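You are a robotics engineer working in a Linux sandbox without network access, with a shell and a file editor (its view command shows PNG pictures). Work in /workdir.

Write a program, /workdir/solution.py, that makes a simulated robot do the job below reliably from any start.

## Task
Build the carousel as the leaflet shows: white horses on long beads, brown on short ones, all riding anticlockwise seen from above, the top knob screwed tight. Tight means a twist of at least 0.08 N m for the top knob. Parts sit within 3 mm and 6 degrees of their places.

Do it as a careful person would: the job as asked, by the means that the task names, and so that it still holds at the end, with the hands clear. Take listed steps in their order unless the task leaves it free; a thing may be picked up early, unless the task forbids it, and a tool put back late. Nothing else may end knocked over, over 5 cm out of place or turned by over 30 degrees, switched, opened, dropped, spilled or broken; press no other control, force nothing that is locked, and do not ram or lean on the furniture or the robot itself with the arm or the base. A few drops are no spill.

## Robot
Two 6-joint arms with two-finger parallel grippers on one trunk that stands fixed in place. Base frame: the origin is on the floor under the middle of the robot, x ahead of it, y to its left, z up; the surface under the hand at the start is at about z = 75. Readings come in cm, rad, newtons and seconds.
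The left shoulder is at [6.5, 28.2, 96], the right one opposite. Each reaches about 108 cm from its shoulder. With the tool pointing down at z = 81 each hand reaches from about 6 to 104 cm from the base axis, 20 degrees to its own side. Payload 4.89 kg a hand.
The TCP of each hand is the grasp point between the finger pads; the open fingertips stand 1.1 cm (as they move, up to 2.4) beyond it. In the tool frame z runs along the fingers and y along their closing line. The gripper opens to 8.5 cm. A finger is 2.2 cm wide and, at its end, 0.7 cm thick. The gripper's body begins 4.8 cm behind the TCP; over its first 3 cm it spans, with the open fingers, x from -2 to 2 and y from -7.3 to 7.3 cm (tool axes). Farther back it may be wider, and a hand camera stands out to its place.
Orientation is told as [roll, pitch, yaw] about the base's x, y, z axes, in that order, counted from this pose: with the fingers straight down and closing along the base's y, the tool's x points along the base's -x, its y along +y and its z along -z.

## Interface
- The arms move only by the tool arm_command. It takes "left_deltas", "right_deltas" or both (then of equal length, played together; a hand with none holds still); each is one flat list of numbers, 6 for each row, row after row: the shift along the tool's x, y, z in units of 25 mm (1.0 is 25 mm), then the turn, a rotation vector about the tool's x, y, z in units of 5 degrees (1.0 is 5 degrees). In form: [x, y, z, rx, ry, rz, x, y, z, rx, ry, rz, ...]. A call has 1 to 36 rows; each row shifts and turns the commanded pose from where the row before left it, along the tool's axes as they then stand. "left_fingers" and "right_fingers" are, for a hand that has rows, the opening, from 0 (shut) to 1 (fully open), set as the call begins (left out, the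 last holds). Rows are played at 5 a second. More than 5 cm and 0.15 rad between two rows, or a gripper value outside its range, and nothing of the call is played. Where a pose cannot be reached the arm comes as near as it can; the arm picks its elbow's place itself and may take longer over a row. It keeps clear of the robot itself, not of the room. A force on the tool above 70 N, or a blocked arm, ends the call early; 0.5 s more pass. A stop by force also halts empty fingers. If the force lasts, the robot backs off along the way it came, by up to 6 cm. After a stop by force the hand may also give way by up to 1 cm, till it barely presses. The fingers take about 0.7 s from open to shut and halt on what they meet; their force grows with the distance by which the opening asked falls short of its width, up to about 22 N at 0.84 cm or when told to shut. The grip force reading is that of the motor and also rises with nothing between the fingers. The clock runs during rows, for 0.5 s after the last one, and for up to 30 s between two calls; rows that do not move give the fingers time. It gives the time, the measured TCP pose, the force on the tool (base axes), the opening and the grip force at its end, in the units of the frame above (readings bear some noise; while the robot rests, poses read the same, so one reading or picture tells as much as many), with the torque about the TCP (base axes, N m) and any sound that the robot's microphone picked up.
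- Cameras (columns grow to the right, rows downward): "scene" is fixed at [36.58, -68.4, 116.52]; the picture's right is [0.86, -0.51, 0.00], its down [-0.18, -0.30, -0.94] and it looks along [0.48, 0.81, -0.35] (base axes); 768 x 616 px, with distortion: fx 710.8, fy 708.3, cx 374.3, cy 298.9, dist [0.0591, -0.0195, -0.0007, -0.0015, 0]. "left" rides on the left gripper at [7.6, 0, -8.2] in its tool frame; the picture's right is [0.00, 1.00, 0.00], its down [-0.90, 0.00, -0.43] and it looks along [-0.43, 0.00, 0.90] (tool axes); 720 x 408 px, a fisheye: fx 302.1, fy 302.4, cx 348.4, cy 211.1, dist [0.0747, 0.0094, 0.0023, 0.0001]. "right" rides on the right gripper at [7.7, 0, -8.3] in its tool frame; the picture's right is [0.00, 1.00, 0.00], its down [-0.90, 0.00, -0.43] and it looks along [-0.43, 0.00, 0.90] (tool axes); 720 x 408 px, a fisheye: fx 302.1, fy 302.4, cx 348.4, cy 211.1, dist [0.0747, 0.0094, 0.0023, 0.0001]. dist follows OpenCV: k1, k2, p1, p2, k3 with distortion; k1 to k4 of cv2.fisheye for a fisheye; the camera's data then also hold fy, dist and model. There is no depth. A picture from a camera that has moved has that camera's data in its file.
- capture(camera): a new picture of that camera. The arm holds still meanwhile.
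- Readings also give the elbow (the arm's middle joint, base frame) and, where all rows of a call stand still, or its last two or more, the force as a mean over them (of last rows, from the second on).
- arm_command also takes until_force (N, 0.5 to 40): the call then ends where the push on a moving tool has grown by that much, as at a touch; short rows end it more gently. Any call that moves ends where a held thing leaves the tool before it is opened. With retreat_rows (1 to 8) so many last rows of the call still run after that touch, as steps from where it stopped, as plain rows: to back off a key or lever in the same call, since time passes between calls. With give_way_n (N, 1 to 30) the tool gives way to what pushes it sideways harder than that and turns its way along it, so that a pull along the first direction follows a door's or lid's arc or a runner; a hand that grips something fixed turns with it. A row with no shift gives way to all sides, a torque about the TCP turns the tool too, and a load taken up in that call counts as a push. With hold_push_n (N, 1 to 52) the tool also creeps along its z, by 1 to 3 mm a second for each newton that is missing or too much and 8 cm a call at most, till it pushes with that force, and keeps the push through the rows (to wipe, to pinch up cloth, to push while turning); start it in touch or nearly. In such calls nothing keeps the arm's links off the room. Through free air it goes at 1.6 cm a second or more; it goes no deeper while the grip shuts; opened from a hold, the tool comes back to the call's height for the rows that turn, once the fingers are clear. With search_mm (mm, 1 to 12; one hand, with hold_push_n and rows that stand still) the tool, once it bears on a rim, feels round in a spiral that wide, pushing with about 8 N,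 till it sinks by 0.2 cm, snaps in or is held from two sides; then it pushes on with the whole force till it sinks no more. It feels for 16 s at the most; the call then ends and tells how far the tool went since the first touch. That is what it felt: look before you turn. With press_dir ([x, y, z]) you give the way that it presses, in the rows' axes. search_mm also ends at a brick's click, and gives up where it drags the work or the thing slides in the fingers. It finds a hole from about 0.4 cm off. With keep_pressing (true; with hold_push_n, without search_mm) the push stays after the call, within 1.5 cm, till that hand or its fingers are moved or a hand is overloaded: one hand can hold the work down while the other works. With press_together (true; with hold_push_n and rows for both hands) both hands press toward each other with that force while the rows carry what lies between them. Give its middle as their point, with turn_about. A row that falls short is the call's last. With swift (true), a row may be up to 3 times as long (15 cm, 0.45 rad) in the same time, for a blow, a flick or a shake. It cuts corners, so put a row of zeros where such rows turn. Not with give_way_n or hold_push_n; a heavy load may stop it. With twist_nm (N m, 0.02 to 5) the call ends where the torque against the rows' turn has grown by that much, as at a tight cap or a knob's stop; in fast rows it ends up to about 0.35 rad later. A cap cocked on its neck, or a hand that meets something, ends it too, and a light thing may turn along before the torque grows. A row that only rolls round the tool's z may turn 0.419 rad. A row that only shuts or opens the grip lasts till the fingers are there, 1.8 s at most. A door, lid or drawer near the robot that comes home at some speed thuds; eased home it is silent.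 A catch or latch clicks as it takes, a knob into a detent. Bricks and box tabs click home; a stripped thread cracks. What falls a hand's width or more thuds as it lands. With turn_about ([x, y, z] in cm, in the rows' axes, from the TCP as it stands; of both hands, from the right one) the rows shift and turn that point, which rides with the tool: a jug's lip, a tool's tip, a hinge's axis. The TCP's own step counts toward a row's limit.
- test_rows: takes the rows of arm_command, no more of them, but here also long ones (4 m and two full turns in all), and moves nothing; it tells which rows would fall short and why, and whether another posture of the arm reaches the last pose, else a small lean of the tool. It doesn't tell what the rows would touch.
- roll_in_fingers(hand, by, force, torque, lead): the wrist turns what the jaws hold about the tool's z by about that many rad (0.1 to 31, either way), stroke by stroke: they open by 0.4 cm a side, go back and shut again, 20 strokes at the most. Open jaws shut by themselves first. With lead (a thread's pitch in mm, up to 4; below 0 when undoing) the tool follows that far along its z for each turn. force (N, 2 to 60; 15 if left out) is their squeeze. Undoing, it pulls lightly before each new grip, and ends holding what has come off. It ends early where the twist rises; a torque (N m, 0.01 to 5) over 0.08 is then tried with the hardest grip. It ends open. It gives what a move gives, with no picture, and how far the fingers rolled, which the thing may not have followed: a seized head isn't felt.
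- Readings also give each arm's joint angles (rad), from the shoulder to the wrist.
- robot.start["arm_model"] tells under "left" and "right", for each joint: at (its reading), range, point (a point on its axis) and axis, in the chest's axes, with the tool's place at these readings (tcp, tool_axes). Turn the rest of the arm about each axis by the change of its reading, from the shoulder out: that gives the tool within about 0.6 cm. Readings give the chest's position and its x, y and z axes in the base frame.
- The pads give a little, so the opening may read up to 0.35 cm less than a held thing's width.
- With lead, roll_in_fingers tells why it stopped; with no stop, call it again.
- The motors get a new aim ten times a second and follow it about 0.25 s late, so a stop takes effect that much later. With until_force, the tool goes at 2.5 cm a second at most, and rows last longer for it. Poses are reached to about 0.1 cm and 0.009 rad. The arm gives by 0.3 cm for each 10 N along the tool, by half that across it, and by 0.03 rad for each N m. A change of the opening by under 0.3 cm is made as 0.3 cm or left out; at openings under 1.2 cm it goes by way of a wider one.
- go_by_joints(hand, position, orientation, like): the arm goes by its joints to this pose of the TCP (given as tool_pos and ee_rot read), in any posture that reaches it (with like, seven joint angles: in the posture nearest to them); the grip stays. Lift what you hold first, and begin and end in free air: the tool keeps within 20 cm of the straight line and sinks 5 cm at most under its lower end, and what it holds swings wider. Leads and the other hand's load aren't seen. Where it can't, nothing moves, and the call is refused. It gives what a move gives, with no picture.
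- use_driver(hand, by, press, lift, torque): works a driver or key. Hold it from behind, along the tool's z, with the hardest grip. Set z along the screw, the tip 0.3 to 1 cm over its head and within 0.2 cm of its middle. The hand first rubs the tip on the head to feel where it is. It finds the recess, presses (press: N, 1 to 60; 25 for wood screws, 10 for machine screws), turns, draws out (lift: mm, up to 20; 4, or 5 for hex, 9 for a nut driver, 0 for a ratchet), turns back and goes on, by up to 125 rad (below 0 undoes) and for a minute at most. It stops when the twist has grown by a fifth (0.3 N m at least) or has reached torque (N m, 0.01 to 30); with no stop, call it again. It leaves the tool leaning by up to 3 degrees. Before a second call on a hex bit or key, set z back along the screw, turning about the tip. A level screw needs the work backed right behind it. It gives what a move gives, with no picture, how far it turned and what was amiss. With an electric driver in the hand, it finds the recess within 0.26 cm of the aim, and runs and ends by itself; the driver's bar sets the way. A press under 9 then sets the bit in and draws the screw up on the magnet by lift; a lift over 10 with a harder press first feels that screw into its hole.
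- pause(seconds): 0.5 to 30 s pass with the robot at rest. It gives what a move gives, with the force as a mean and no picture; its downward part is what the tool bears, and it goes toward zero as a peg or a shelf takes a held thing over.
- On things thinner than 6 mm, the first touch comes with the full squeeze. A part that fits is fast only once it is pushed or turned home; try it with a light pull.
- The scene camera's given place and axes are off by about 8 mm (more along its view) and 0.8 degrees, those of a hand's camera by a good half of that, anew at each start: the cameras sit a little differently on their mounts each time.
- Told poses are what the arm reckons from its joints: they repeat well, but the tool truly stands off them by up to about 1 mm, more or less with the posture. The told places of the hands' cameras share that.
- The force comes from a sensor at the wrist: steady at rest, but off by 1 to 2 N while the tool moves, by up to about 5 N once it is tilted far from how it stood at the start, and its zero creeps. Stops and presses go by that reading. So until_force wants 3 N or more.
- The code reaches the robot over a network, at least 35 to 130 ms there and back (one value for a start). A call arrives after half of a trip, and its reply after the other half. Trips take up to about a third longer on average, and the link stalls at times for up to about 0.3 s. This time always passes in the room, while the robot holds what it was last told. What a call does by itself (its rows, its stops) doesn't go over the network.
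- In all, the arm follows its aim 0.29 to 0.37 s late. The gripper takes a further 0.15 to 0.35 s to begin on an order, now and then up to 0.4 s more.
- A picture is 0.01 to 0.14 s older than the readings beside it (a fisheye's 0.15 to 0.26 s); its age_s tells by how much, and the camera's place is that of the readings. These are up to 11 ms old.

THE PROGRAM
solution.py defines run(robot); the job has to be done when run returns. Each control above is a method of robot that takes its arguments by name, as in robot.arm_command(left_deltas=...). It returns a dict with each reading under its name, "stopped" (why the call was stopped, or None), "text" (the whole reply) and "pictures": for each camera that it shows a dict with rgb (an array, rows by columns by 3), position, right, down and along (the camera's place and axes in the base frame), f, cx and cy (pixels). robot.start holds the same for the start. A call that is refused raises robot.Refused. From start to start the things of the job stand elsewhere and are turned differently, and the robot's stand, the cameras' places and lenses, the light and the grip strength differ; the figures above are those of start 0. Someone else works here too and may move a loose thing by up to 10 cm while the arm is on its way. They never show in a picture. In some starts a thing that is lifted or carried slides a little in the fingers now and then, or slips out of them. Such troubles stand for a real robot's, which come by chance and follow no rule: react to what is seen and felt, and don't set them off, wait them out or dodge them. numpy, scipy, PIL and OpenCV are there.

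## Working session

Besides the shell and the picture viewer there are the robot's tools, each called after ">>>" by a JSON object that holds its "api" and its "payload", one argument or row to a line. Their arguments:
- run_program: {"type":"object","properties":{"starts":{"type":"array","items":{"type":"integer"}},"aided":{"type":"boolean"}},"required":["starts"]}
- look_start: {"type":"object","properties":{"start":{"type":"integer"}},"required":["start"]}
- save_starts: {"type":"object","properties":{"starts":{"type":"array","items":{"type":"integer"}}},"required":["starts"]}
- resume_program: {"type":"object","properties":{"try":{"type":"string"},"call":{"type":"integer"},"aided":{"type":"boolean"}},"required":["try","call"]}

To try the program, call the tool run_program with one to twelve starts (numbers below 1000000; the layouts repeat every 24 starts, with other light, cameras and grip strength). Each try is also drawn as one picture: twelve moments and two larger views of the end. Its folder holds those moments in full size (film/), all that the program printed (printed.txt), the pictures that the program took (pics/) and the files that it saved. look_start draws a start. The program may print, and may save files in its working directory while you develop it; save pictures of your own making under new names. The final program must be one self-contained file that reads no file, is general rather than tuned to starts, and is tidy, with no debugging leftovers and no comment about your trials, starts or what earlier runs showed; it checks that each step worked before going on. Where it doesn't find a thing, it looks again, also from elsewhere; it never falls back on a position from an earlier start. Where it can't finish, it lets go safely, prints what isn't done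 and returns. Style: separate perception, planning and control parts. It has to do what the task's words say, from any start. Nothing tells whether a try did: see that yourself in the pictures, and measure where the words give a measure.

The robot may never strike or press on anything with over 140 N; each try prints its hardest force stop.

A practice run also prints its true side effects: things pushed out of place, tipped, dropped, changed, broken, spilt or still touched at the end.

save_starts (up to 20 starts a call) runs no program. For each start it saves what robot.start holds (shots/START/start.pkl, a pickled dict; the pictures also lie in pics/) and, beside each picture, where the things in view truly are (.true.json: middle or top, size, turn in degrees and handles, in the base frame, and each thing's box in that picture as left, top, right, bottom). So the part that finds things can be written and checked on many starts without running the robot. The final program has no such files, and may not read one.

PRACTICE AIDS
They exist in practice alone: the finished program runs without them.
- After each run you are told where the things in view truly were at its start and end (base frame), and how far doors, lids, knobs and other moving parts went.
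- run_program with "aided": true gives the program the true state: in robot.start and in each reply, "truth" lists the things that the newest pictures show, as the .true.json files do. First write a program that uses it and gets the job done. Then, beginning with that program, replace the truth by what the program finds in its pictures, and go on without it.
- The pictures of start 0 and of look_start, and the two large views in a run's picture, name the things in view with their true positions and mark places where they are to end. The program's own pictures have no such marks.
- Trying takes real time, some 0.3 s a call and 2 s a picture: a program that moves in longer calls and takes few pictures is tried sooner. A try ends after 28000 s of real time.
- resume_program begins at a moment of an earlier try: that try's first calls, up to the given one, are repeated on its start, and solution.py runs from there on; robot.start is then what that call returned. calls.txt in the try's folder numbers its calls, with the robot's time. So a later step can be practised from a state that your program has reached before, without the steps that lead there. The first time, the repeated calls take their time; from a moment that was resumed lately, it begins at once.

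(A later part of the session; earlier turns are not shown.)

```bash
cd /workdir; cat src/00_head.py src/60_control.py src/65_builder.py
```

```text
"""Build the toy carousel with two arms and their hand cameras. Lengths are in cm, angles in rad."""

import contextlib
import functools
import itertools
from dataclasses import dataclass, field

import cv2
import numpy as np
from scipy import ndimage
from scipy.optimize import least_squares
from scipy.spatial.transform import Rotation
# =============================================================================
# CONTROL: one arm's moves
# =============================================================================

class Trouble(Exception):
    """A step did not go as planned."""


class Mislaid(Trouble):
    """Things on the table may no longer be where they were seen."""


@dataclass
class Load:
    thing: Thing
    pinch: Pinch
    in_hand: np.ndarray
    width: float


class Hand:
    """Drives one arm, and keeps track of its commanded pose (the aim) and of what it holds."""

    def __init__(self, robot, side):
        self.robot, self.side, self.reading = robot, side, robot.start
        self.aim, self.load, self.mount = self.pose, None, None

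    def read(self, name):
        return np.array(self.reading[f"{self.side}_{name}"])

    @property
    def pose(self):
        return frame(self.read("tool_pos"), Rotation.from_euler("xyz", self.read("ee_rot")).as_matrix() @ TOOL_DOWN)

    @property
    def width(self):
        return float(self.read("grip_width"))

    def follow(self, poses, opening=None, **options):
        """Play the poses as rows; tells why the arm stopped early, or None."""
        poses = np.concatenate([[self.aim], poses])
        steps = inverse(poses[:-1]) @ poses[1:]
        rows = np.c_[origin(steps) / 2.5, np.degrees(rotation_vector(steps[:, :3, :3])) / 5]
        if opening is not None:
            options[f"{self.side}_fingers"] = float(np.clip(opening / FULL_OPENING, 0, 1))
        for first in range(0, len(rows), 36):
            self.reading = self.robot.arm_command(**{f"{self.side}_deltas": rows[first:first + 36].ravel().tolist()}, **options)
            if self.reading["stopped"]:
                break
        short = np.linalg.norm(origin(self.pose) - origin(poses[-1])) > 0.7
        show(self, poses, options)  # DEV
        stopped = self.reading["stopped"] or ("fell short" if short else None)
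        drift = 1.0 if stopped or "hold_push_n" in options else min(0.7, 0.15 + 0.05 * np.abs(rows).sum())
        self.aim = between(poses[-1], self.pose, drift)
        if self.load:
            self.feel_load(doubtful=stopped and "until_force" not in options)
        return stopped

    def feel_load(self, doubtful):
        """Keep the held part's pose up to date, and notice when it is gone."""
        load, self.load = self.load, None
        if doubtful or self.width < load.width - 0.35:
            self.set_opening(0)
            if self.width < 0.35:
                raise Mislaid(f"the {load.thing.kind.name} slipped out of the fingers")
        load.thing.pose, load.width, self.load = self.pose @ load.in_hand, self.width, load

    def move(self, goal, step=2.0, **options):
        return self.follow(straight(self.aim, goal, step), **options)

    def shift(self, offset, step=2.0, **options):
        return self.move(shifted(self.aim, offset), step, **options)

    def trim(self, goal, point=(0, 0, 0), within=0.04):
        """Take out the arm's tracking error at a point that rides with the tool."""
        for _ in range(3):
            error = (apply(goal, [point]) - apply(self.pose, [point]))[0]
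            if np.linalg.norm(error * (1, 1, 0.5)) < within:
                break
            self.shift(error)

    def lower(self, goal, force=5):
        """Go down to a pose and a little beyond it, slowly at the end, till something pushes back."""
        near = shifted(goal, UP * min(0.5, self.aim[2, 3] - goal[2, 3]))
        self.follow(np.concatenate([straight(self.aim, near, 0.5), straight(near, shifted(goal, -0.2 * UP), 0.12)]), until_force=force)

    def set_opening(self, opening):
        self.follow([self.aim], opening)

    def pinch(self, width):
        """Shut the fingers; tells whether they hold something of this width."""
        self.set_opening(0)
        return abs(self.width - width + 0.05) < 0.4 + 0.04 * width

    def release(self, opening):
        self.load = None
        self.set_opening(opening)

    def rest(self):
        self.reading = self.robot.pause(seconds=0.5)

    def look(self):
        self.rest()
        picture = self.robot.capture(camera=self.side)["pictures"][self.side]
        keep(self, picture)  # DEV
        return View(picture, self.pose, self.width, np.eye(4) if self.mount is None else self.mount)
# =============================================================================
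# CONTROL: looking over the table, and moving parts about on it
# =============================================================================

class Workshop:
    """Both hands and the world that they work in."""

    def __init__(self, robot):
        self.hands = {side: Hand(robot, side) for side in SIDES}
        self.world, self.shunned, self.doubted = None, [], []

    def missing(self):
        return [kind for kind in LOOSE_KINDS if sum(thing.kind is kind for thing in self.world.things) < kind.count]

    def tour(self, hand, vary):
        """Pictures from one hand's survey stations; the first tour also finds how its camera sits."""
        views = []
        for pose in survey_stations(hand.side, vary):
            hand.follow(swinging(hand.side, hand.aim, pose), FULL_OPENING)
            views.append(hand.look())
        hand.follow(swinging(hand.side, hand.aim, station(hand.side, *PARKED)))
        if hand.mount is None:
            hand.mount = find_mount(views)
            for view in views:
                view.camera = view.told @ hand.mount
        return views

    def survey(self):
        """Find everything on the table anew, from further places if something doesn't show."""
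        for hand in self.hands.values():
            if self.world:
                self.park(hand)
            else:
                hand.follow(swinging(hand.side, hand.aim, station(hand.side, *ASIDE)))
        views = []
        for _ in range(2):
            vary = bool(self.world or views)
            views += [view for hand in self.hands.values() for view in self.tour(hand, vary)]
            self.world = self.world or find_board(views)
            if self.world:
                find_leaflet(self.world, views)
                if self.world.of(DECK, loose=False):
                    find_deck_again(self.world, views)
                find_parts(self.world, views)
                note_world(self)  # DEV
                if not self.missing():
                    return
        if not self.world:
            raise Trouble("the base is not to be seen")

    def shape_of(self, hand, opening=0.0):
        """The balls that fill a hand and its load, and the things that they aren't to be tested against."""
        balls = gripper_balls(max(opening, hand.width))
        if not hand.load:
            return balls, []
        return np.vstack([balls, load_balls(hand.load.thing.kind, hand.load.in_hand)]), [hand.load.thing]

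    def travel(self, hand, goal, opening=None):
        route = find_route(self.world, hand.side, hand.aim, goal, *self.shape_of(hand, opening or 0.0))
        if route is None:
            raise Trouble("the arm has no free way")
        if hand.follow(route, opening):
            raise Mislaid("the arm was stopped on its way")

    def park(self, hand):
        goal = station(hand.side, *PARKED)
        for _ in range(4):
            if np.linalg.norm(origin(hand.aim) - origin(goal)) < 1:
                return
            try:
                self.travel(hand, goal)
            except Trouble:
                hand.shift(5 * unit(UP - axis(hand.aim, 2)), until_force=12)

    def reach_for(self, grasp):
        """With the other hand out of the way, bring a hand to the start of a grasp's way in."""
        for hand in self.hands.values():
            if hand.side != grasp.side:
                self.park(hand)
        hand = self.hands[grasp.side]
        self.travel(hand, shifted(grasp.tool, grasp.way), grasp.opening)
        return hand

    def grip(self, hand, tool, grasp):
        """Go in along a grasp's way and shut the fingers; backs out if they meet anything else."""
        outside = shifted(tool, grasp.way)
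        hand.move(outside)
        blocked = hand.move(tool, 0.5, until_force=5)
        if not blocked:
            hand.trim(tool, within=0.08)
            if hand.pinch(grasp.pinch.width):
                return
        hand.release(grasp.opening)
        hand.move(outside)
        raise Mislaid("the fingers met something" if blocked else "the fingers didn't close on the part")

    def fetch(self, plan):
        """Pick up a plan's part, and give the hand that holds it."""
        thing, grasp = plan.thing, plan.grasp
        log("FETCH", thing.kind.name, thing.middle, grasp.side, angles(grasp.tool), f"w {grasp.pinch.width:.1f} open {grasp.opening:.1f} cost {grasp.cost:.1f}", grasp.way)  # DEV
        thing.pose = plan.pose
        self.shunned.append(grasp.tool)
        hand = self.reach_for(grasp)
        view = hand.look()
        pose = examine(self.world, thing, view)
        gone = [t for t in strayed(self.world, view, thing.middle) if all(np.linalg.norm(t.middle - p) > 1 for p in self.doubted)]
        self.doubted += [t.middle for t in gone]
        if pose is None or gone:
            raise Mislaid("a part is no longer where it was seen")
        before, thing.pose = Thing(thing.kind, thing.pose), pose
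        if np.linalg.norm(thing.middle - before.middle) > 0.6 or thing.kind.turn_between(pose, before.pose) > 0.2:
            raise Trouble("a part stands differently than it seemed")
        tool = pose @ inverse(before.pose) @ grasp.tool
        if thing.kind.round and thing.upright:
            tool = shifted(grasp.tool, thing.middle - before.middle)
        self.grip(hand, tool, grasp)
        self.shunned.pop()
        in_hand = inverse(hand.pose) @ pose
        hand.load = Load(thing, grasp.pinch, shifted(in_hand, -apply(in_hand, [grasp.pinch.centre])[0] * (0, 1, 0)), hand.width)
        hand.shift(LIFT * UP, 0.9)
        return hand

    def check_load(self, hand, view):
        """Measure the held part; tells whether it sits about as it was thought to."""
        load = hand.load
        in_hand = measure_held(view, load.thing.kind, load.pinch, load.in_hand)
        if in_hand is None:
            return False
        before, load.in_hand = Thing(load.thing.kind, view.tool @ load.in_hand), in_hand
        load.thing.pose = view.tool @ in_hand
        return (np.linalg.norm(load.thing.middle - before.middle) < 0.5
                and angle_between(axis(load.thing.pose, 2), axis(before.pose, 2)) < 0.12)

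    def choose_drop(self, hand, *destination):
        load = hand.load
        drops = find_drops(self.world, hand.side, load.thing, load.in_hand, load.width, *destination)
        if not drops:
            raise Trouble("the part can't be set down as it is held")
        return best_drop(hand.side, hand.aim, drops)[0]

    def let_go(self, hand, drop):
        hand.release(drop.opening)
        hand.shift(drop.way, 1.2)

    def set_aside(self, hand):
        """Put the held part on a free place."""
        thing = hand.load.thing
        self.check_load(hand, hand.look())
        for _ in range(3):
            drop = self.choose_drop(hand, *spare_places(self.world, thing))
            log("ASIDE", thing.kind.name, origin(drop.part), angles(drop.tool), f"cost {drop.cost:.1f}")  # DEV
            self.travel(hand, shifted(drop.tool, drop.rise * UP))
            if self.check_load(hand, hand.look()):
                break
        tool = holding_upright(drop.tool, hand.load.in_hand, thing.kind, drop.part)
        hand.move(shifted(tool, drop.rise * UP))
        hand.lower(tool, force=4)
        if hand.pose[2, 3] > max(tool[2, 3], drop.tool[2, 3]) + 0.6:
            hand.shift(LIFT * UP)
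            raise Mislaid("something is on the free place")
        thing.pose = shifted(thing.pose, UP * (drop.part[2, 3] - thing.pose[2, 3]))
        thing.pose = frame(origin(thing.pose), (tool @ hand.load.in_hand)[:3, :3])
        self.let_go(hand, drop)

    def empty_hands(self):
        """Put down whatever is held: on a free place, or else straight below; tells whether its place is known."""
        known = True
        for hand in self.hands.values():
            for _ in range(2):
                with contextlib.suppress(Trouble):
                    if hand.load:
                        self.set_aside(hand)
            with contextlib.suppress(Trouble):
                if hand.load:
                    known = False
                    hand.shift(UP * (TABLE_TOP - hand.aim[2, 3]), 0.4, until_force=4)
                    hand.release(hand.width + 1.4)
                    hand.shift(4.5 * UP)
        return known
```

```bash
cd /workdir; cat src/45_close.py src/50_planning.py
```

```text
# =============================================================================
# PERCEPTION: close looks with the working hand's camera
# =============================================================================

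TRUSTED = 0.33


def examine(world, thing, view):
    """A loose part's pose from close by, or None if it isn't where it was."""
    others = [other for other in world.things if other is not thing]
    poses = [thing.pose]
    if thing.kind is SHORT_BEAD:
        foot = thing.middle * (1, 1, 0) + UP * world.ground(thing.middle[None])[0]
        poses = unlike(thing.kind, [thing.pose, *shifted(thing.kind.resting(np.pi / 4), foot)], 5)
    spread = ON_GROUND * (1, 1, 1, 1, 1, max(1.0, 5 / thing.kind.radius) if not thing.upright else 1)
    result = best_fit((fit(Thing(thing.kind, pose), [view], others, frame(thing.middle), spread) for pose in poses), good=0.7)
    log("   examine", thing.kind.name, result, Thing(thing.kind, result.pose).middle - thing.middle)  # DEV
    return result.pose if result.support > TRUSTED + 0.07 else None


def strayed(world, view, near):
    """The loose parts round a point that are in plain view but no longer at their places."""
    gone = []
    for thing in world.things:
        if thing.loose and 0.1 < np.linalg.norm(thing.middle - near) < 18 + thing.kind.radius:
            result = fit(thing, [view], world.things, frame(thing.middle), ON_GROUND)
            log("   near", thing.kind.name, result) if result.support < 0.45 else None  # DEV
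            if result.seen > 25 and result.support < 0.22:
                gone.append(thing)
    return gone


def likelier(usual, other):
    """Of two fits the first, unless the other is clearly better; the more it is turned, the clearer."""
    turn = angle_between(axis(usual.pose, 2), axis(other.pose, 2))
    return other if other.support > usual.support + 0.12 + 0.2 * min(turn, 0.5) else usual


def measure_held(view, kind, pinch, in_hand):
    """A held part's pose in the tool's frame, or None if it isn't in the fingers."""
    thing = Thing(kind, view.tool @ in_hand)
    pivot = frame(apply(thing.pose, [pinch.centre])[0], view.tool[:3, :3])
    turn = np.clip(0.008 * kind.radius, 0.012, 0.035)
    steady = np.array([0.15, 0.08 if kind.round else 0.2, 0.15, turn, turn, turn])
    result = fit(thing, [view], [], pivot, steady)
    log("   held", kind.name, result, origin(inverse(thing.pose) @ result.pose), np.degrees(rotation_vector((inverse(thing.pose) @ result.pose)[:3, :3])))  # DEV
    if result.support < 0.62:
        slid = [Thing(kind, shifted(turned(thing.pose, origin(pivot), about(axis(pivot, 1), swing)), -drop * UP))
                for drop in (0.2, 0.9) for swing in (0, -0.2, 0.2, -0.4, 0.4)]
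        other = best_fit((fit(trial, [view], [], pivot, np.array([0.3, 0.1, 0.3, 0.04, 0.1, 0.04])) for trial in slid), good=0.75)
        log("   slid?", other, origin(inverse(thing.pose) @ other.pose), np.degrees(rotation_vector((inverse(thing.pose) @ other.pose)[:3, :3])))  # DEV
        result = likelier(result, other)
    if result.support < 0.5 and not kind.round:
        swung = [Thing(kind, turned(thing.pose, origin(pivot), about(way, swing)))
                 for swing in (0.25, -0.25, 0.5, -0.5, 0.8, -0.8) for way in (UP, axis(pivot, 0), axis(pivot, 2))]
        other = best_fit((fit(trial, [view], [], pivot, np.array([0.25, 0.2, 0.25, 0.1, 0.1, 0.1])) for trial in swung), good=0.65)
        log("   swung?", other, origin(inverse(thing.pose) @ other.pose), np.degrees(rotation_vector((inverse(thing.pose) @ other.pose)[:3, :3])))  # DEV
        result = likelier(result, other)
    return inverse(view.tool) @ result.pose if result.support > TRUSTED - 0.08 else None


def measure_spindle(world, view):
    """The top of the spindle, or None. The world's carousel follows what is seen."""
    top = world.centre + SPINDLE_TOP * UP
    guide = (world.of(CANOPY, loose=False) or [world.base])[0]
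    result = fit(guide, [view], world.things, frame(top), np.array([0.2, 0.2, 0.03, 0.005, 0.005, 0]))
    log("   spindle", result, apply(result.pose @ inverse(guide.pose), [top])[0])  # DEV
    if result.support < TRUSTED:
        return None
    seen = apply(result.pose @ inverse(guide.pose), [top])[0]
    world.move_carousel(seen - top)
    return seen


def measure_deck(world, view, doubt=0.05):
    """The deck's pose, or None. The world's carousel follows what is seen."""
    deck = world.deck
    result = fit(deck, [view], world.things, deck.pose, np.array([0.2, 0.2, 0.04, 0.006, 0.006, doubt]))
    log("   deck", result, origin(result.pose), np.degrees(bearing(axis(inverse(deck.pose) @ result.pose, 0))))  # DEV
    if result.support < TRUSTED:
        return None
    world.move_carousel(origin(result.pose) - origin(deck.pose), bearing(axis(inverse(deck.pose) @ result.pose, 0)))
    return result.pose


def measure_pole(world, view, socket):
    """The top of a pole, which has some play in its socket, or None."""
    pole = Thing(POLE, world.seat(POLE, socket))
    others = [thing for thing in world.things if thing is not world.stacks[socket][0]]
    result = fit(pole, [view], others, frame(origin(pole.pose) + 0.7 * UP), np.array([0.04, 0.04, 0.02, 0.025, 0.025, 0]))
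    log("   pole", result, apply(result.pose, [POLE.height * UP])[0], "lean", result.pose[:2, 2] * 10)  # DEV
    return apply(result.pose, [POLE.height * UP])[0] if result.support > TRUSTED - 0.08 else None


def measure_entry(world, view, kind, socket):
    """The point where a part is to meet the spindle, its socket or its pole, or None."""
    if socket is None:
        return measure_spindle(world, view)
    deck = measure_deck(world, view)
    if kind is POLE:
        return None if deck is None else apply(deck @ SOCKETS[socket], [SOCKET_TOP * UP])[0]
    return measure_pole(world, view, socket)


def measure_seated(world, view, thing):
    """The fit of a part that should be home."""
    turn = 0.1 if thing.kind.period else 0.0
    result = fit(thing, [view], world.things, frame(thing.middle), np.array([0.15, 0.15, 0.12, 0.02, 0.02, turn]))
    log("   seated", thing.kind.name, result, origin(result.pose) - origin(thing.pose), np.degrees(rotation_vector(result.pose[:3, :3] @ thing.pose[:3, :3].T)))  # DEV
    return result


def find_deck_again(world, views):
    """Bring the world's carousel to the place and the turn that the views show."""
    deck = world.deck
    views, spread = best_views(views, deck), np.array([0.2, 0.2, 0.02, 0.003, 0.003, 0.08])
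    trials = [Thing(DECK, turned(deck.pose, world.centre, about(UP, turn))) for turn in (0, 0.25, -0.25, 0.5, -0.5, 0.75)]
    others = [thing for thing in world.things if thing not in world.carousel]
    fits = [fit(trial, views, others, deck.pose, spread) for trial in trials]
    result = max(fits, key=lambda entry: entry.support + 0.03 * (entry is fits[0]))
    log("   deck again", [str(f) for f in fits], np.degrees(bearing(axis(inverse(deck.pose) @ result.pose, 0))))  # DEV
    if result.support > TRUSTED:
        world.move_carousel(origin(result.pose) - origin(deck.pose), wrap(bearing(axis(inverse(deck.pose) @ result.pose, 0)), np.pi / 2))
# =============================================================================
# PLANNING: clearance, grasps and routes
# =============================================================================

PAD_GAP, AMPLE, LIFT = 0.22, 1.5, 2.6
AZIMUTHS = np.radians(np.arange(-180, 180, 12))
TILTS = np.radians([-45, -38, -30, -15, 0, 15, 30, 38, 45, 50, 55, 60])


def load_balls(kind, in_hand):
    """Balls, in the tool's frame, that fill a held part."""
    step = 0.8 if kind.high[0] < 4 else 1.3
    spans = [np.linspace(low + 0.3, high - 0.3, 2 + int((high - low - 0.6) / step)) for low, high in zip(kind.low, kind.high)]
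    grid = np.stack(np.meshgrid(*spans), -1).reshape(-1, 3)
    depth = kind.distance(grid)
    shell = grid[(depth < 0.1) & (depth > -step)]
    return np.c_[apply(in_hand, shell), np.full(len(shell), 0.45)]


def clearances(world, side, tools, balls, skip=()):
    """Room between the arm and the ground and each thing, (poses, things + 1); negative if out of reach."""
    joints, slack = joints_for(side, tools)
    things = [t for t in world.things if t not in skip]
    room = np.full((len(tools), len(things) + 1), AMPLE)
    room[slack <= 0] = -9.0
    able = np.nonzero(slack > 0)[0]
    if not len(able):
        return room
    points, radii = [apply(tools[able], balls[:, :3])], [balls[:, 3]]
    for (start, end, radius), count in zip(arm_chain(side, joints[able])[1], (2, 10, 6, 5)):
        points.append(np.linspace(start, end, count, axis=1))
        radii.append(np.full(count, radius + 0.8))
    points, radii = np.concatenate(points, 1), np.concatenate(radii)
    beside, above = world.off_board(points), points[..., 2] - BOARD_TOP
    to_board = np.where((beside > 0) & (above > 0), np.hypot(beside, above), np.maximum(beside, above))
    room[able, 0] = (np.minimum(to_board, points[..., 2] - TABLE_TOP) - radii).min(1)
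    reach = radii[:, None] + AMPLE
    poses, corners = np.array([t.pose for t in things]), np.array([(t.kind.low, t.kind.high) for t in things])
    middles, halves = apply(poses, corners).mean(1), (np.abs(poses[:, :3, :3]) * np.diff(corners, axis=1) / 2).sum(2)
    overlap = ((points.min(0) - reach < (middles + halves)[:, None]) & (points.max(0) + reach > (middles - halves)[:, None])).all(2)
    for index in np.nonzero(overlap.any(1))[0]:
        near = np.nonzero(overlap[index])[0]
        rows, cols = np.nonzero((np.abs(points[:, near] - middles[index]) < halves[index] + reach[near]).all(2))
        if len(rows):
            np.minimum.at(room[:, index + 1], able[rows], things[index].distance(points[rows, near[cols]]) - radii[near[cols]])
    return room


def crowding(world, side, tools, balls, skip=(), sweep=np.zeros((1, 3))):
    """Cost of tool poses, each swept through some offsets: infinite if one touches a thing or is out of reach."""
    swept = shifted(tools[:, None], sweep)
    joints, slack = joints_for(side, swept)
    slack, live = slack.min(1), np.nonzero(slack.min(1) > 0)[0]
    strain = (0.6 * (joints[:, 0, 4] - np.pi / 2) ** 2 + 2 * np.maximum(0, 0.8 - joints[..., 2].min(1))
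              + 0.05 * np.maximum(0, -SIDES[side] * tools[:, 1, 3] - 8))
    room = clearances(world, side, swept[live, 0], balls, skip)
    live, room = live[room.min(1) > 0], room[room.min(1) > 0]
    if len(live) and swept.shape[1] > 1:
        rest = clearances(world, side, swept[live, 1:].reshape(-1, 4, 4), balls, skip)
        room = np.minimum(room, rest.reshape(len(live), swept.shape[1] - 1, -1).min(1))
    cost = np.full(len(tools), np.inf)
    tight = np.where(room > 0, np.exp(-np.abs(room) / 0.35) - np.exp(-AMPLE / 0.35), np.inf)
    cost[live] = np.maximum(tight, 0).sum(1) + np.exp(-slack[live] / 0.04) + strain[live]
    return cost


def way_out(world, side, tool, opening):
    """For open fingers round a part: the cheapest straight way in and out, as cost and offset."""
    along = axis(tool, 2)
    ways = 4.5 * unit(np.array([UP - along, -along, UP, 0.25 * UP - unit(along * (1, 1, 0))]))
    sweep = ways[:, None] * np.linspace(0, 1, 6)[:, None]
    costs = crowding(world, side, np.array([tool] * len(ways)), gripper_balls(opening), sweep=sweep) + 0.05 * np.arange(len(ways))
    return costs.min(), ways[costs.argmin()]


@dataclass
class Grasp:
    side: str
    pinch: Pinch
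    tool: np.ndarray
    opening: float
    cost: float
    way: np.ndarray = None


def overhang(tools, width):
    """For tool poses in a part's frame, how far the pads stand out below its foot; negative if they end above it."""
    return -apply(tools, [(x, 0, fingertip(width)) for x in (-PAD_HALF, PAD_HALF)])[..., 2].min(-1)


def pinch_poses(world, thing, pinch):
    """Tool poses that take this pinch, with the pads clear of the ground now and, if they can be, once the part stands."""
    rotation, centre = thing.pose[:3, :3], apply(thing.pose, [pinch.centre])[0]
    if pinch.closing is None and thing.upright:
        lines = [about(UP, azimuth)[:, 1] for azimuth in AZIMUTHS]
    else:
        line = unit(np.cross(UP, rotation[:, 2])) if pinch.closing is None else rotation @ pinch.closing
        lines = [line, -line] if abs(line[2]) < 0.4 else []
    tools = []
    tip = fingertip(pinch.width)
    for line, tilt in itertools.product(lines, TILTS):
        level = tool_rotation(bearing(line) + np.pi / 2, tilt)
        aim = swing_between(level[:, 1], line * np.sign(line @ level[:, 1])) @ level
        corners = centre + np.array([(x, 0, pinch.depth) for x in (-PAD_HALF, PAD_HALF)]) @ aim.T
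        shift = np.zeros(3)
        if not thing.upright and aim[:, 2] @ rotation[:, 2] < -0.5:
            shift += rotation[:, 2] * np.clip(0.1 + pinch.floor - apply(inverse(thing.pose), corners)[:, 2].min(), 0.0, 0.15)
        floor = world.ground(centre[None])[0] if not thing.upright else thing.pose[2, 3] + pinch.floor
        sag = abs(line[2]) * (pinch.width / 2 + 1.5)
        shift += UP * max(0.0, floor + PAD_GAP + sag - (corners + shift)[:, 2].min())
        tools.append(frame(centre + shift - (tip - pinch.depth) * aim[:, 2], aim))
    return np.array(tools).reshape(-1, 4, 4)


def find_grasps(world, thing, wanted):
    """The grasps with room for the open fingers, among those that wanted(tools in the part's frame, pinch) allows."""
    grasps = []
    for pinch in thing.kind.pinches:
        tools = pinch_poses(world, thing, pinch)
        tools = tools[wanted(inverse(thing.pose) @ tools, pinch)]
        makes = [(1.5, 0.0, 0.0), (0.8, 0.0, 1.0)] + [(1.0, 0.22, 1.8)] * (not thing.upright)
        for side, (spare, higher, penalty) in itertools.product(SIDES, makes):
            poses, opening = shifted(tools, higher * UP), pinch.width + spare
            costs = crowding(world, side, poses, gripper_balls(opening)) + penalty + pinch.cost
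            grasps += [Grasp(side, pinch, tool, opening, cost) for tool, cost in zip(poses, costs) if cost < np.inf]
    return grasps


def close_on(thing, tips):
    """For pads whose ends are at these poses: the tool centred on the part, the width held, and the grip's flaws."""
    local = apply(inverse(tips) @ thing.pose, thing.kind.skin).astype(np.float32)
    between = (np.abs(local[..., 0]) < PAD_HALF) & (local[..., 2] < 0) & (local[..., 2] > -3.6)
    contacts = []
    for sign in (1, -1):
        outward = np.where(between, sign * local[..., 1], -9.0)
        touching = between & (outward > outward.max(1, keepdims=True) - 0.08)
        contacts.append((local * touching[..., None]).sum(1) / np.maximum(1, touching.sum(1))[:, None])
    contacts = np.array(contacts)
    span, centre = contacts[0] - contacts[1], contacts.mean(0)
    widths = np.clip(span[:, 1] + 0.05, 0.5, 8.0)
    hold = np.minimum(PAD_HALF - np.abs(contacts[..., 0]), -contacts[..., 2]).min(0)
    flaws = 6 * np.maximum(0, 0.55 - hold) + 12 * (span[:, 0] ** 2 + span[:, 2] ** 2) / widths ** 2 + 5 * np.maximum(0, widths - 5.4)
    tools = tips @ frame(centre * (0, 1, 0) - fingertip(widths)[:, None] * UP)
    return tools, widths, apply(inverse(thing.pose) @ tips, centre[:, None])[:, 0], flaws


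def search_grasps(world, thing, side):
    """Grasps of any make for a part in an awkward place, found by trial and refinement."""
    def tips_of(trials):
        lean = about(UP, trials[:, 0]) @ about((1, 0, 0), trials[:, 2])
        return frame(thing.middle + trials[:, 3:], lean @ tool_rotation(0.0, trials[:, 1]))

    scale = np.array([1.0, 0.6, 0.25, *[0.45 * thing.kind.radius] * 3])
    trials = RANDOM.normal(size=(30000, 6)) * scale * (9, 1, 1, 1, 1, 1)
    for blur in (0.25, 0.18, 0.12, 0.08, 0.05, 0.03, 0.0):
        tips = tips_of(trials)
        slack = joints_for(side, shifted(tips @ frame(-2 * UP), np.array([[0 * UP], [(LIFT + 1) * UP]])))[1].min(0)
        kept = np.nonzero((slack > 0.02) & (tips[:, 2, 3] > world.ground(origin(tips)) + 0.3))[0][:3000]
        tools, widths, centres, flaws = close_on(thing, tips[kept])
        costs, openings = np.full(len(kept), np.inf), np.round(2 * widths + 2.4) / 2
        for opening in np.unique(openings[flaws < 3]):
            rows = np.nonzero((openings == opening) & (flaws < 3))[0][:150]
            room = clearances(world, side, tools[rows], gripper_balls(min(opening, FULL_OPENING))).min(1)
            costs[rows] = flaws[rows] + np.interp(room, (-9, 0.12, 0.5), (200, 2, 0)) + np.exp(-slack[kept[rows]] / 0.04)
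        elite = np.argsort(costs)[:min(40, np.isfinite(costs).sum())]
        best = trials[kept[elite]]
        trials = np.concatenate([best] + [best + blur * scale * RANDOM.normal(size=best.shape) for _ in range(15)])
    grasps = [Grasp(side, Pinch(tuple(centres[i]), widths[i]), tools[i], openings[i], 1 + flaws[i]) for i in elite if flaws[i] < 1.5]
    for grasp in grasps:
        grasp.cost += crowding(world, side, grasp.tool[None], gripper_balls(grasp.opening))[0]
    return [grasp for grasp in grasps if grasp.cost < np.inf]


def price_grasp(world, thing, grasp):
    """Finds a grasp's way in, and adds to its cost what that way and the lift take."""
    if grasp.way is None:
        static = crowding(world, grasp.side, grasp.tool[None], gripper_balls(grasp.opening))[0]
        cost, grasp.way = way_out(world, grasp.side, grasp.tool, grasp.opening)
        lift = crowding(world, grasp.side, grasp.tool[None], gripper_balls(grasp.pinch.width), [thing],
                        np.linspace(0, LIFT + 1, 4)[:, None] * UP)[0]
        grasp.cost += max(cost, lift) - static
    return grasp.cost


@dataclass
class Drop:
    """Where a held part goes: the tool's pose there, the height it comes down from, the way out."""
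    tool: np.ndarray
    part: np.ndarray
    rise: float
    opening: float
    way: np.ndarray
    cost: float


def find_drops(world, side, thing, in_hand, width, seats, rise, prices=0.0):
    """The best few ways to lower a held part from rise above onto one of the seats, and to let go of it."""
    tools = shifted(seats @ inverse(in_hand), UP * max(0.0, overhang(inverse(in_hand), width) + 0.18) * thing.kind.round)
    column = np.linspace(0, rise, 2 + int(rise / 1.2))[:, None] * UP
    costs = prices + crowding(world, side, tools, gripper_balls(width), [thing], column)
    drops, before = [], thing.pose
    for index in np.argsort(costs)[:8]:
        thing.pose = seats[index]
        for spare, penalty in ((1.4, 0.0), (0.7, 1.0)) if costs[index] < np.inf and len(drops) < 3 else ():
            cost, way = way_out(world, side, tools[index], width + spare)
            if cost < np.inf:
                drops.append(Drop(tools[index], seats[index], rise, width + spare, way, costs[index] + cost + penalty))
                break
    thing.pose = before
    return drops


def raised(side, tool, height, back):
    """The tool lifted to a height and drawn toward its shoulder, or None if the arm can't."""
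    inward = unit((SHOULDER * (1, SIDES[side], 1) - origin(tool)) * (1, 1, 0))
    goal = shifted(tool, UP * max(0.0, height - tool[2, 3]) + back * inward)
    return goal if joints_for(side, goal)[1] > 0 else None


def refined(start, poses, step=1.0):
    return np.concatenate([straight(a, b, step, 0.05) for a, b in zip([start, *poses], poses)])


def find_route(world, side, start, goal, balls, skip=()):
    """Poses from start to goal: direct if there is room, else up, across and down with a halt at the corners."""
    ends = clearances(world, side, np.array([start, goal]), balls, skip)

    def is_free(first, poses, margin):
        fine = refined(first, poses)
        gaps = np.linalg.norm(origin(fine)[:, None] - np.array([origin(start), origin(goal)]), axis=2)
        needed = np.minimum(margin, (np.minimum(ends, margin) - 0.15 + 0.03 * gaps[..., None]).min(1))
        return (clearances(world, side, fine, balls, skip) > np.maximum(needed, -1.0)).all()

    for margin in (1.2, 0.3):
        for height, back in [(0, 0)] + [(h, b) for b in (0, 8, 16, 26) for h in (88, 93, 98, 104, 111)]:
            legs = []
            for end in (start, goal):
                tops = [raised(side, end, height, b) for b in (0, back)]
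                ways = [straight(end, top, 2.5) for top in tops if top is not None]
                legs.append(next((way for way in ways if is_free(end, way, margin)), None))
            if legs[0] is None or legs[1] is None:
                continue
            across = swinging(side, legs[0][-1], legs[1][-1])
            if is_free(legs[0][-1], across, margin):
                up, down = (np.concatenate([leg, leg[-1:]]) if np.abs(leg[-1] - end).max() > 1e-6 else leg[:0]
                            for leg, end in zip(legs, (start, goal)))
                return np.concatenate([up, across, down[:-1][::-1], [goal]])
    return None
```

```bash
cd /workdir; cat dev/aid2.py dev/h2.py dev/h1.py; cat build.py; ls runs | tail -20
```

```text
import builtins, pickle, time, os, traceback
np.set_printoptions(precision=2,suppress=True,linewidth=200)
DEV={'looks':0,'calls':0}
KINDS={k.name:k for k in LOOSE_KINDS+[BASE,HOLDER,STOP,PEG,RAILS,LEAFLET]}
def log(*a):
    with open('log.txt','a') as f: builtins.print(*a,file=f)
def angles(tool):
    y=tool[:3,1]; az=bearing(np.cross(y,UP))+np.pi; a=np.array([np.cos(az),np.sin(az),0])
    if tool[:3,0]@a*np.abs(tool[2,2])<0: az+=np.pi; a=-a
    return int(round(np.degrees(wrap(az)))),int(round(np.degrees(np.arctan2(tool[:3,2]@a,-tool[2,2]))))
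def show(h,poses,options):
    L=h.reading; x=[l for l in L['text'].split('\n') if not l.startswith(('left','right','clock','chest','truth','stopped')) and l.strip()]
    log('      .%d'%DEV['calls'],h.side[0],'t',L['clock'],'n',len(poses)-1,h.read('tool_pos'),'e',origin(h.pose)-origin(poses[-1]),'F',h.read('force'),h.read('torque')[2],'w',h.width,','.join(k[:9] for k in options),(L['stopped'] or '')[:70],' | '.join(x)[:200])
def state(b):
    w=b.world
    S=dict(calls=DEV['calls'],mounts={s:h.mount for s,h in b.hands.items()},aims={s:h.aim for s,h in b.hands.items()})
    if w:
        S.update(board=w.board,things=[(t.kind.name,t.pose,t.loose) for t in w.things],carousel=[w.things.index(t) for t in w.carousel],stacks=[[w.things.index(t) for t in s] for s in w.stacks],
            loads={s:(w.things.index(h.load.thing),vars(h.load.pinch),h.load.in_hand,h.load.width) for s,h in b.hands.items() if h.load and h.load.thing in w.things})
    return S
def world_from(S):
    w=World(S['board']); w.things=[Thing(KINDS[n],p,l) for n,p,l in S['things']]; w.base=w.things[0]
    w.carousel=[w.things[i] for i in S['carousel']]; w.stacks=[[w.things[i] for i in s] for s in S['stacks']]
    return w
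def keep(h,picture):
    d=dict(picture); d['rgb']=cv2.imencode('.png',np.asarray(d['rgb']))[1]; T=DEV.get('truth') or []
    if isinstance(T,dict): T=T['things']
    d.update(side=h.side,tool=h.pose,width=h.width,state=state(DEV['b']),truth=T)
    os.makedirs('looks',exist_ok=True); pickle.dump(d,open('looks/%03d.pkl'%DEV['looks'],'wb'))
    tip=apply(h.pose,[(0,0,1.5)])[0]
    near=sorted(T,key=lambda t:np.linalg.norm(np.array(t['centre'])-tip))[:3] if h.mount is not None and tip[2]<100 else []
    log('   LOOK',DEV['looks'],'call',DEV['calls'],'cpu %.0f'%time.process_time(),'; '.join('%s %s y%d t%d z%.1f'%(t['name'].split()[-1],t['centre'],t['yaw'],t['tilt'],t['foot_top_z'][0]) for t in near)); DEV['looks']+=1
def note_world(b):
    w=b.world
    log('WORLD call',DEV['calls'],w.centre,'; '.join('%s %s%s'%(t.kind.name,t.middle.round(1),'' if t.upright else ' lying') for t in w.things if t.loose))
    pickle.dump(state(b),open('state_%04d.pkl'%DEV['calls'],'wb'))
def attach(b,robot):
    DEV['b']=b
    class Counting:
        start=robot.start
        def __getattr__(s,name):
            def call(**k):
                r=getattr(robot,name)(**k); DEV['calls']+=1
                if name=='capture': DEV['truth']=r.get('truth')
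                return r
            return call
    for h in b.hands.values(): h.robot=Counting()
_run=run
def run(robot):
    try: _run(robot)
    except Exception: log(traceback.format_exc()); print('CRASH')
"""pole/horse errors per look, keyed to sockets that follow the deck's unwrapped turn, with the events between"""
import pickle,glob,sys,numpy as np,re
run=sys.argv[1]; ev={}; cur=[]
for l in open(run+'/log.txt'):
    if l.startswith(('FETCH','DRAG','TROUBLE','LINE')): cur.append(' '.join(l.split()[:3] if l[0]=='F' else l.split()[:5]))
    if l.startswith('   LOOK'): ev[int(l.split()[1])]=cur; cur=[]
last=None; pend=[]
for f in sorted(glob.glob(run+'/looks/*.pkl')):
    d=pickle.load(open(f,'rb')); T=d['truth']; n=int(f[-7:-4]); pend+=ev.get(n,[])
    D=[t for t in T if 'deck' in t['name']]
    if not D or not 79<D[0]['centre'][2]<80.5: continue
    c=np.array(D[0]['centre'][:2]); y=D[0]['yaw']-45; out=[]
    for k in range(4):
        a=np.radians(y+90*k); r=np.array([np.cos(a),np.sin(a)]); tg=np.array([-r[1],r[0]]); s=c+5.2*r; o={}
        for t in T:
            p=np.array(t['centre'][:2])
            if np.linalg.norm(p-s)<1 and t['centre'][2]<86:
                if 'pole' in t['name']: o[0]='P%+.0f%+.0f/t%d'%(10*(p-s)@r,10*(p-s)@tg,t.get('tilt',0))
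                if 'bead' in t['name']: o[1]='b'
                if 'horse' in t['name']: o[2]='H%+d'%round((t['yaw']-y-90*k-90+180)%360-180)
        out.append('%-16s'%' '.join(o[i] for i in sorted(o)))
    if any(o.strip() for o in out) and n>=int(sys.argv[2]): print(n,'%4d'%D[0]['yaw'],'|'.join(out),'; '.join(pend)[:70])
    pend=[]
"""errors of mounted parts against the true deck, look by look"""
import pickle,glob,sys,numpy as np
def report(T):
    D=[t for t in T if 'deck' in t['name']]
    if not D or D[0]['centre'][2]<79 or D[0]['centre'][2]>80.5: return None
    c=np.array(D[0]['centre'][:2]); y=D[0]['yaw']-45; out=[]
    for k in range(4):
        a=np.radians(y+90*k); s=c+5.2*np.array([np.cos(a),np.sin(a)]); o=''
        for t in T:
            p=np.array(t['centre'][:2])
            if np.linalg.norm(p-s)<1 and t['centre'][2]<86:
                if 'pole' in t['name']: o+=' P%.0f/t%d'%(10*np.linalg.norm(p-s),t.get('tilt',0))
                if 'horse' in t['name']:
                    h=np.radians(t['yaw']); o+=' H%+d/%.0f/t%d'%(round((t['yaw']-y-90*k-90+180)%360-180),10*np.linalg.norm(p-.14*np.array([np.cos(h),np.sin(h)])-s),t.get('tilt',0))
        out.append('%-20s'%o)
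    return 'deck %5d |'%D[0]['yaw']+'|'.join(out)
if __name__=='__main__':
  for f in sorted(glob.glob(sys.argv[1]+'/looks/*.pkl')):
    d=pickle.load(open(f,'rb')); r=report(d['truth'])
    if r: print(f[-7:-4],d['state']['calls'],r)
import glob,sys
files=sorted(glob.glob('/workdir/src/[0-9]*.py'))
def text(upto='99',extra=()):
    return ('\n\n\n'.join(open(f).read().strip('\n') for f in [f for f in files if f.split('/')[-1][:2]<=upto]+list(extra))+'\n')
def final():
    import re
    t='\n'.join(l for l in text().split('\n') if not l.endswith('# DEV'))
    t=t.replace(', np.sqrt(np.diag(doubt)) * spread)',')')
    return re.sub(r'\n{4,}','\n\n\n',t)
if __name__=='__main__':
    upto=sys.argv[1] if len(sys.argv)>1 else '99'
    open('/workdir/solution.py','w').write(final() if upto=='final' else text(upto,sys.argv[2:]))
    open('/workdir/dev/lib.py','w').write(text())
012_start42
012_start43
012_start44
012_start46
013_start12
013_start15
013_start3
013_start6
014_start11
014_start13
014_start18
014_start2
014_start20
014_start22
014_start7
014_start8
015_start49
015_start55
015_start68
015_start70
```

```bash
cd /workdir; python dev/h2.py runs/015_start49 40; python dev/h2.py runs/015_start55 40
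```

```text
40    1 P-0-0/t0        |                |P+0+1/t0        |P-0-0/t0         
41    1 P-0-0/t0        |                |P+0+1/t0        |P-0-0/t0         DRAG 0 right (0, 30)
42   88 P-0-0/t0        |                |P-0-0/t0        |P-0-0/t0         FETCH pole [73.9
43   88 P-0-0/t0        |                |P-0-0/t0        |P-0-0/t0         LINE UP pole 3 (-4,
44   88 P+0-1/t0        |P-0-0/t0        |P-0-0/t0        |P-0-0/t0         
45   88 P+0-1/t0        |P-0-0/t0        |P-0-0/t0        |P-0-0/t0         FETCH long bead
46   88 P+0-1/t0        |P-0-0/t0        |P-0-0/t0        |P-0-0/t0         LINE UP long bead 0
47   88 P+1-0/t0        |P-0-0/t0        |P-1+0/t0 b      |P+0+0/t0         
48   88 P+1-0/t0        |P-0-0/t0        |P-1+0/t0 b      |P+0+0/t0         FETCH short bead
49   88 P+1-0/t0        |P-0-0/t0        |P-1+0/t0 b      |P+0+0/t0         LINE UP short bead 3
50   88 P+1-0/t0        |P-0-0/t0 b      |P-0-0/t0 b      |P+0+0/t0         
51   88 P+1-0/t0        |P-0-0/t0 b      |P-0-0/t0 b      |P+0+0/t0         DRAG 2 left (-60, 30)
52  180 P+0-0/t0        |P-0-1/t0 b      |P-0-1/t0 b      |P+0+0/t0         FETCH long bead
53  180 P+0-0/t0        |P-0-1/t0 b      |P-0-1/t0 b      |P+0+0/t0         LINE UP long bead 2
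54 -180 P+0-0/t0 b      |P+0+0/t0 b      |P-0-1/t0 b      |P+0+0/t0         
55 -180 P+0-0/t0 b      |P+0+0/t0 b      |P-0-1/t0 b      |P+0+0/t0         DRAG 1 left (-60, 30)
56  -89 P-0-0/t0 b      |P-0-0/t0 b      |P+0+1/t0 b      |P+0+1/t0         FETCH short bead
57  -89 P-0-0/t0 b      |P-0-0/t0 b      |P+0+1/t0 b      |P+0+1/t0         TROUBLE Mislaid a part is
58  -89 P-0-0/t0 b      |P-0-0/t0 b      |P+0+1/t0 b      |P+0+1/t0         
59  -89 P-0-0/t0 b      |P-0-0/t0 b      |P+0+1/t0 b      |P+0+1/t0         
60  -89 P-0-0/t0 b      |P-0-0/t0 b      |P+0+1/t0 b      |P+0+1/t0         
61  -89 P-0-0/t0 b      |P-0-0/t0 b      |P+0+1/t0 b      |P+0+1/t0         
62  -89 P-0-0/t0 b      |P-0-0/t0 b      |P+0+1/t0 b      |P+0+1/t0         
63  -89 P-0-0/t0 b      |P-0-0/t0 b      |P+0+1/t0 b      |P+0+1/t0         
64  -89 P-0-0/t0 b      |P-0-0/t0 b      |P+0+1/t0 b      |P+0+1/t0         
65  -89 P-0-0/t0 b      |P-0-0/t0 b      |P+0+1/t0 b      |P+0+1/t0         
66  -89 P-0-0/t0 b      |P-0-0/t0 b      |P+0+1/t0 b      |P+0+1/t0         
67  -89 P-0-0/t0 b      |P-0-0/t0 b      |P+0+1/t0 b      |P+0+1/t0         FETCH short bead
68  -89 P-0-0/t0 b      |P-0-0/t0 b      |P+0+1/t0 b      |P+0+1/t0         LINE UP short bead 1
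69  -89 P-0-0/t0 b      |P+0+1/t0 b      |P+0+1/t0 b      |P-0-0/t0 b       
70  -89 P-0-0/t0 b      |P+0+1/t0 b      |P+0+1/t0 b      |P-0-0/t0 b       FETCH white horse
71  -89 P-0-0/t0 b      |P+0+1/t0 b      |P+0+1/t0 b      |P-0-0/t0 b       LINE UP white horse 2
72  -88 P-1-0/t1 b H+6  |P+0-0/t0 b      |P+0-0/t0 b      |P-0-1/t0 b       
73  -88 P-1-0/t1 b H+6  |P+0-0/t0 b      |P+0-0/t0 b      |P-0-1/t0 b       FETCH brown horse
74  -88 P-1-0/t1 b H+6  |P+0-0/t0 b      |P+0-0/t0 b      |P-0-1/t0 b       
75  -88 P-1-0/t1 b H+6  |P+0-0/t0 b      |P+0-0/t0 b      |P-0-1/t0 b       
76  -88 P-1-0/t1 b H+6  |P+0-0/t0 b      |P+0-0/t0 b      |P-0-1/t0 b       FETCH brown horse
77  -88 P-1-0/t1 b H+6  |P+0-0/t0 b      |P+0-0/t0 b      |P-0-1/t0 b       LINE UP brown horse 1
78  -89 P-0+1/t0 b H+7  |P+0+1/t0 b      |P-0-0/t0 b      |P-1-2/t3 b H+6   
79  -89 P-0+1/t0 b H+7  |P+0+1/t0 b      |P-0-0/t0 b      |P-1-2/t3 b H+6   DRAG 0 left (-60, 30)
80   -1 P-0+0/t0 b H+3  |P+0-1/t0 b      |P+0-1/t0 b      |P-2-3/t4 b H+4   FETCH white horse
81   -1 P-0+0/t0 b H+3  |P+0-1/t0 b      |P+0-1/t0 b      |P-2-3/t4 b H+4   LINE UP white horse 0
82    0 P-0-1/t0 b H+2  |P+0+0/t0 b      |P+0-1/t1 b H+2  |P-1-3/t3 b H+4   
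83    0 P-0-1/t0 b H+2  |P+0+0/t0 b      |P+0-1/t1 b H+2  |P-1-3/t3 b H+4   FETCH brown horse
84    0 P-0-1/t0 b H+2  |P+0+0/t0 b      |P+0-1/t1 b H+2  |P-1-3/t3 b H+4   
85    0 P-0-1/t0 b H+2  |P+0+0/t0 b      |P+0-1/t1 b H+2  |P-1-3/t3 b H+4   
86    0 P-0-1/t0 b H+2  |P+0+0/t0 b      |P+0-1/t1 b H+2  |P-1-3/t3 b H+4   DRAG 3 left (-60, 30)
87   89 P-0+0/t0 b H+2  |P+0+1/t0 b      |P+0-1/t0 b H+2  |P-2-3/t4 b H+2   FETCH brown horse
88   89 P-0+0/t0 b H+2  |P+0+1/t0 b      |P+0-1/t0 b H+2  |P-2-3/t4 b H+2   LINE UP brown horse 3
89   89 P-0+0/t0 b H+2  |P+0+1/t0 b H+1  |P+0-1/t1 b H+2  |P-0-3/t3 b H+2   
90   89 P-0+0/t0 b H+2  |P+0+1/t0 b H+1  |P+0-1/t1 b H+2  |P-0-3/t3 b H+2   FETCH canopy [
91   89 P-0+0/t0 b H+2  |P+0+1/t0 b H+1  |P+0-1/t1 b H+2  |P-0-3/t3 b H+2   LINE UP canopy None (-3,
92   89 P-0+0/t0 b H+2  |P+0+1/t0 b H+1  |P+0-1/t0 b H+2  |P-0-3/t3 b H+2   
93   89 P-0+0/t0 b H+2  |P+0+1/t0 b H+1  |P+0-1/t0 b H+2  |P-0-3/t3 b H+2   FETCH knob [
94   89 P-0+0/t0 b H+2  |P+0+1/t0 b H+1  |P+0-1/t0 b H+2  |P-0-3/t3 b H+2   LINE UP knob None (39,
95   90 P-0-1/t0 b H+4  |P+0-0/t0 b H-2  |P-0-2/t1 b H+7  |P-1-1/t2 b H+2   
96   90 P-0-1/t0 b H+4  |P+0-0/t0 b H-2  |P-0-2/t1 b H+7  |P-1-1/t2 b H+2   
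40  179 P+0-1/t0        |P-0+0/t0 b      |P+0+1/t0        |P+0-1/t0         FETCH long bead
41  179 P+0-1/t0        |P-0+0/t0 b      |P+0+1/t0        |P+0-1/t0         LINE UP long bead 2
42  179 P-0+0/t0 b      |P-0+0/t0 b      |P+0+1/t0        |P-0+0/t0         
43  179 P-0+0/t0 b      |P-0+0/t0 b      |P+0+1/t0        |P-0+0/t0         FETCH short bead
44  179 P-0+0/t0 b      |P-0+0/t0 b      |P+0+1/t0        |P-0+0/t0         
45  179 P-0+0/t0 b      |P-0+0/t0 b      |P+0+1/t0        |P-0+0/t0         
46  179 P-0+0/t0 b      |P-0+0/t0 b      |P+0+1/t0        |P-0+0/t0         DRAG 1 left (-60, 30)
47  -90 P-0-1/t0 b      |P+0-0/t0 b      |P+1-1/t0        |P-0-1/t0         FETCH short bead
48  -90 P-0-1/t0 b      |P+0-0/t0 b      |P+1-1/t0        |P-0-1/t0         LINE UP short bead 1
49  -91 P+0-1/t0 b      |P-0+0/t0 b      |P-0+0/t0        |P+0+1/t0 b       
50  -91 P+0-1/t0 b      |P-0+0/t0 b      |P-0+0/t0        |P+0+1/t0 b       DRAG 0 left (-60, 30)
51    0 P-0-1/t0 b      |P-0-1/t0 b      |P+0-0/t0        |P+0-1/t0 b       FETCH long bead
52    0 P-0-1/t0 b      |P-0-1/t0 b      |P+0-0/t0        |P+0-1/t0 b       LINE UP long bead 0
53    0 P-0-1/t0 b      |P-0-1/t0 b      |P+0-0/t0 b      |P+0-1/t0 b       
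54    0 P-0-1/t0 b      |P-0-1/t0 b      |P+0-0/t0 b      |P+0-1/t0 b       FETCH brown horse
55    0 P-0-1/t0 b      |P-0-1/t0 b      |P+0-0/t0 b      |P+0-1/t0 b       LINE UP brown horse 1
56    0 P+0-0/t0 b      |P-0-1/t0 b      |P-0+1/t0 b      |P-0-1/t1 b H+5   
57    0 P+0-0/t0 b      |P-0-1/t0 b      |P-0+1/t0 b      |P-0-1/t1 b H+5   FETCH white horse
58    0 P+0-0/t0 b      |P-0-1/t0 b      |P-0+1/t0 b      |P-0-1/t1 b H+5   LINE UP white horse 0
59    0 P-0+1/t0 b      |P+0+0/t0 b      |P-1+0/t1 b H+8  |P-0-1/t0 b H+5   
60    0 P-0+1/t0 b      |P+0+0/t0 b      |P-1+0/t1 b H+8  |P-0-1/t0 b H+5   DRAG 3 left (-60, 30)
61   90 P+0+0/t0 b      |P+0+0/t0 b      |P-1+0/t0 b H+6  |P-2-1/t3 b H+3   FETCH brown horse
62   90 P+0+0/t0 b      |P+0+0/t0 b      |P-1+0/t0 b H+6  |P-2-1/t3 b H+3   LINE UP brown horse 3
63   91 P+0-1/t0 b      |P+2-1/t2 b H+3  |P-1-1/t0 b H+5  |P-2-2/t3 b H+2   
64   91 P+0-1/t0 b      |P+2-1/t2 b H+3  |P-1-1/t0 b H+5  |P-2-2/t3 b H+2   DRAG 2 left (-60, 30)
65 -180 P+0-0/t0 b      |P+1-2/t3 b H+2  |P-1-0/t1 b H+3  |P-2-1/t3 b H+1   FETCH white horse
66 -180 P+0-0/t0 b      |P+1-2/t3 b H+2  |P-1-0/t1 b H+3  |P-2-1/t3 b H+1   LINE UP white horse 2
67  180 P+0-0/t0 b H+0  |P+2-1/t2 b H+2  |P-2-1/t1 b H+3  |P-3-1/t3 b H+1   
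68  180 P+0-0/t0 b H+0  |P+2-1/t2 b H+2  |P-2-1/t1 b H+3  |P-3-1/t3 b H+1   FETCH canopy [
69  180 P+0-0/t0 b H+0  |P+2-1/t2 b H+2  |P-2-1/t1 b H+3  |P-3-1/t3 b H+1   LINE UP canopy None (-8,
70  180 P+0-0/t0 b H+0  |P+2-1/t2 b H+2  |P-2-1/t1 b H+3  |P-3-1/t3 b H+1   
71  180 P+0-0/t0 b H+0  |P+2-1/t2 b H+2  |P-2-1/t1 b H+3  |P-3-1/t3 b H+1   FETCH knob [
72  180 P+0-0/t0 b H+0  |P+2-1/t2 b H+2  |P-2-1/t1 b H+3  |P-3-1/t3 b H+1   LINE UP knob None (40,
73  180 P-0-1/t0 b H+0  |P+1-1/t2 b H+2  |P-1+0/t1 b H+3  |P-1-1/t3 b H+1   
74  180 P-0-1/t0 b H+0  |P+1-1/t2 b H+2  |P-1+0/t1 b H+3  |P-1-1/t3 b H+1   
```

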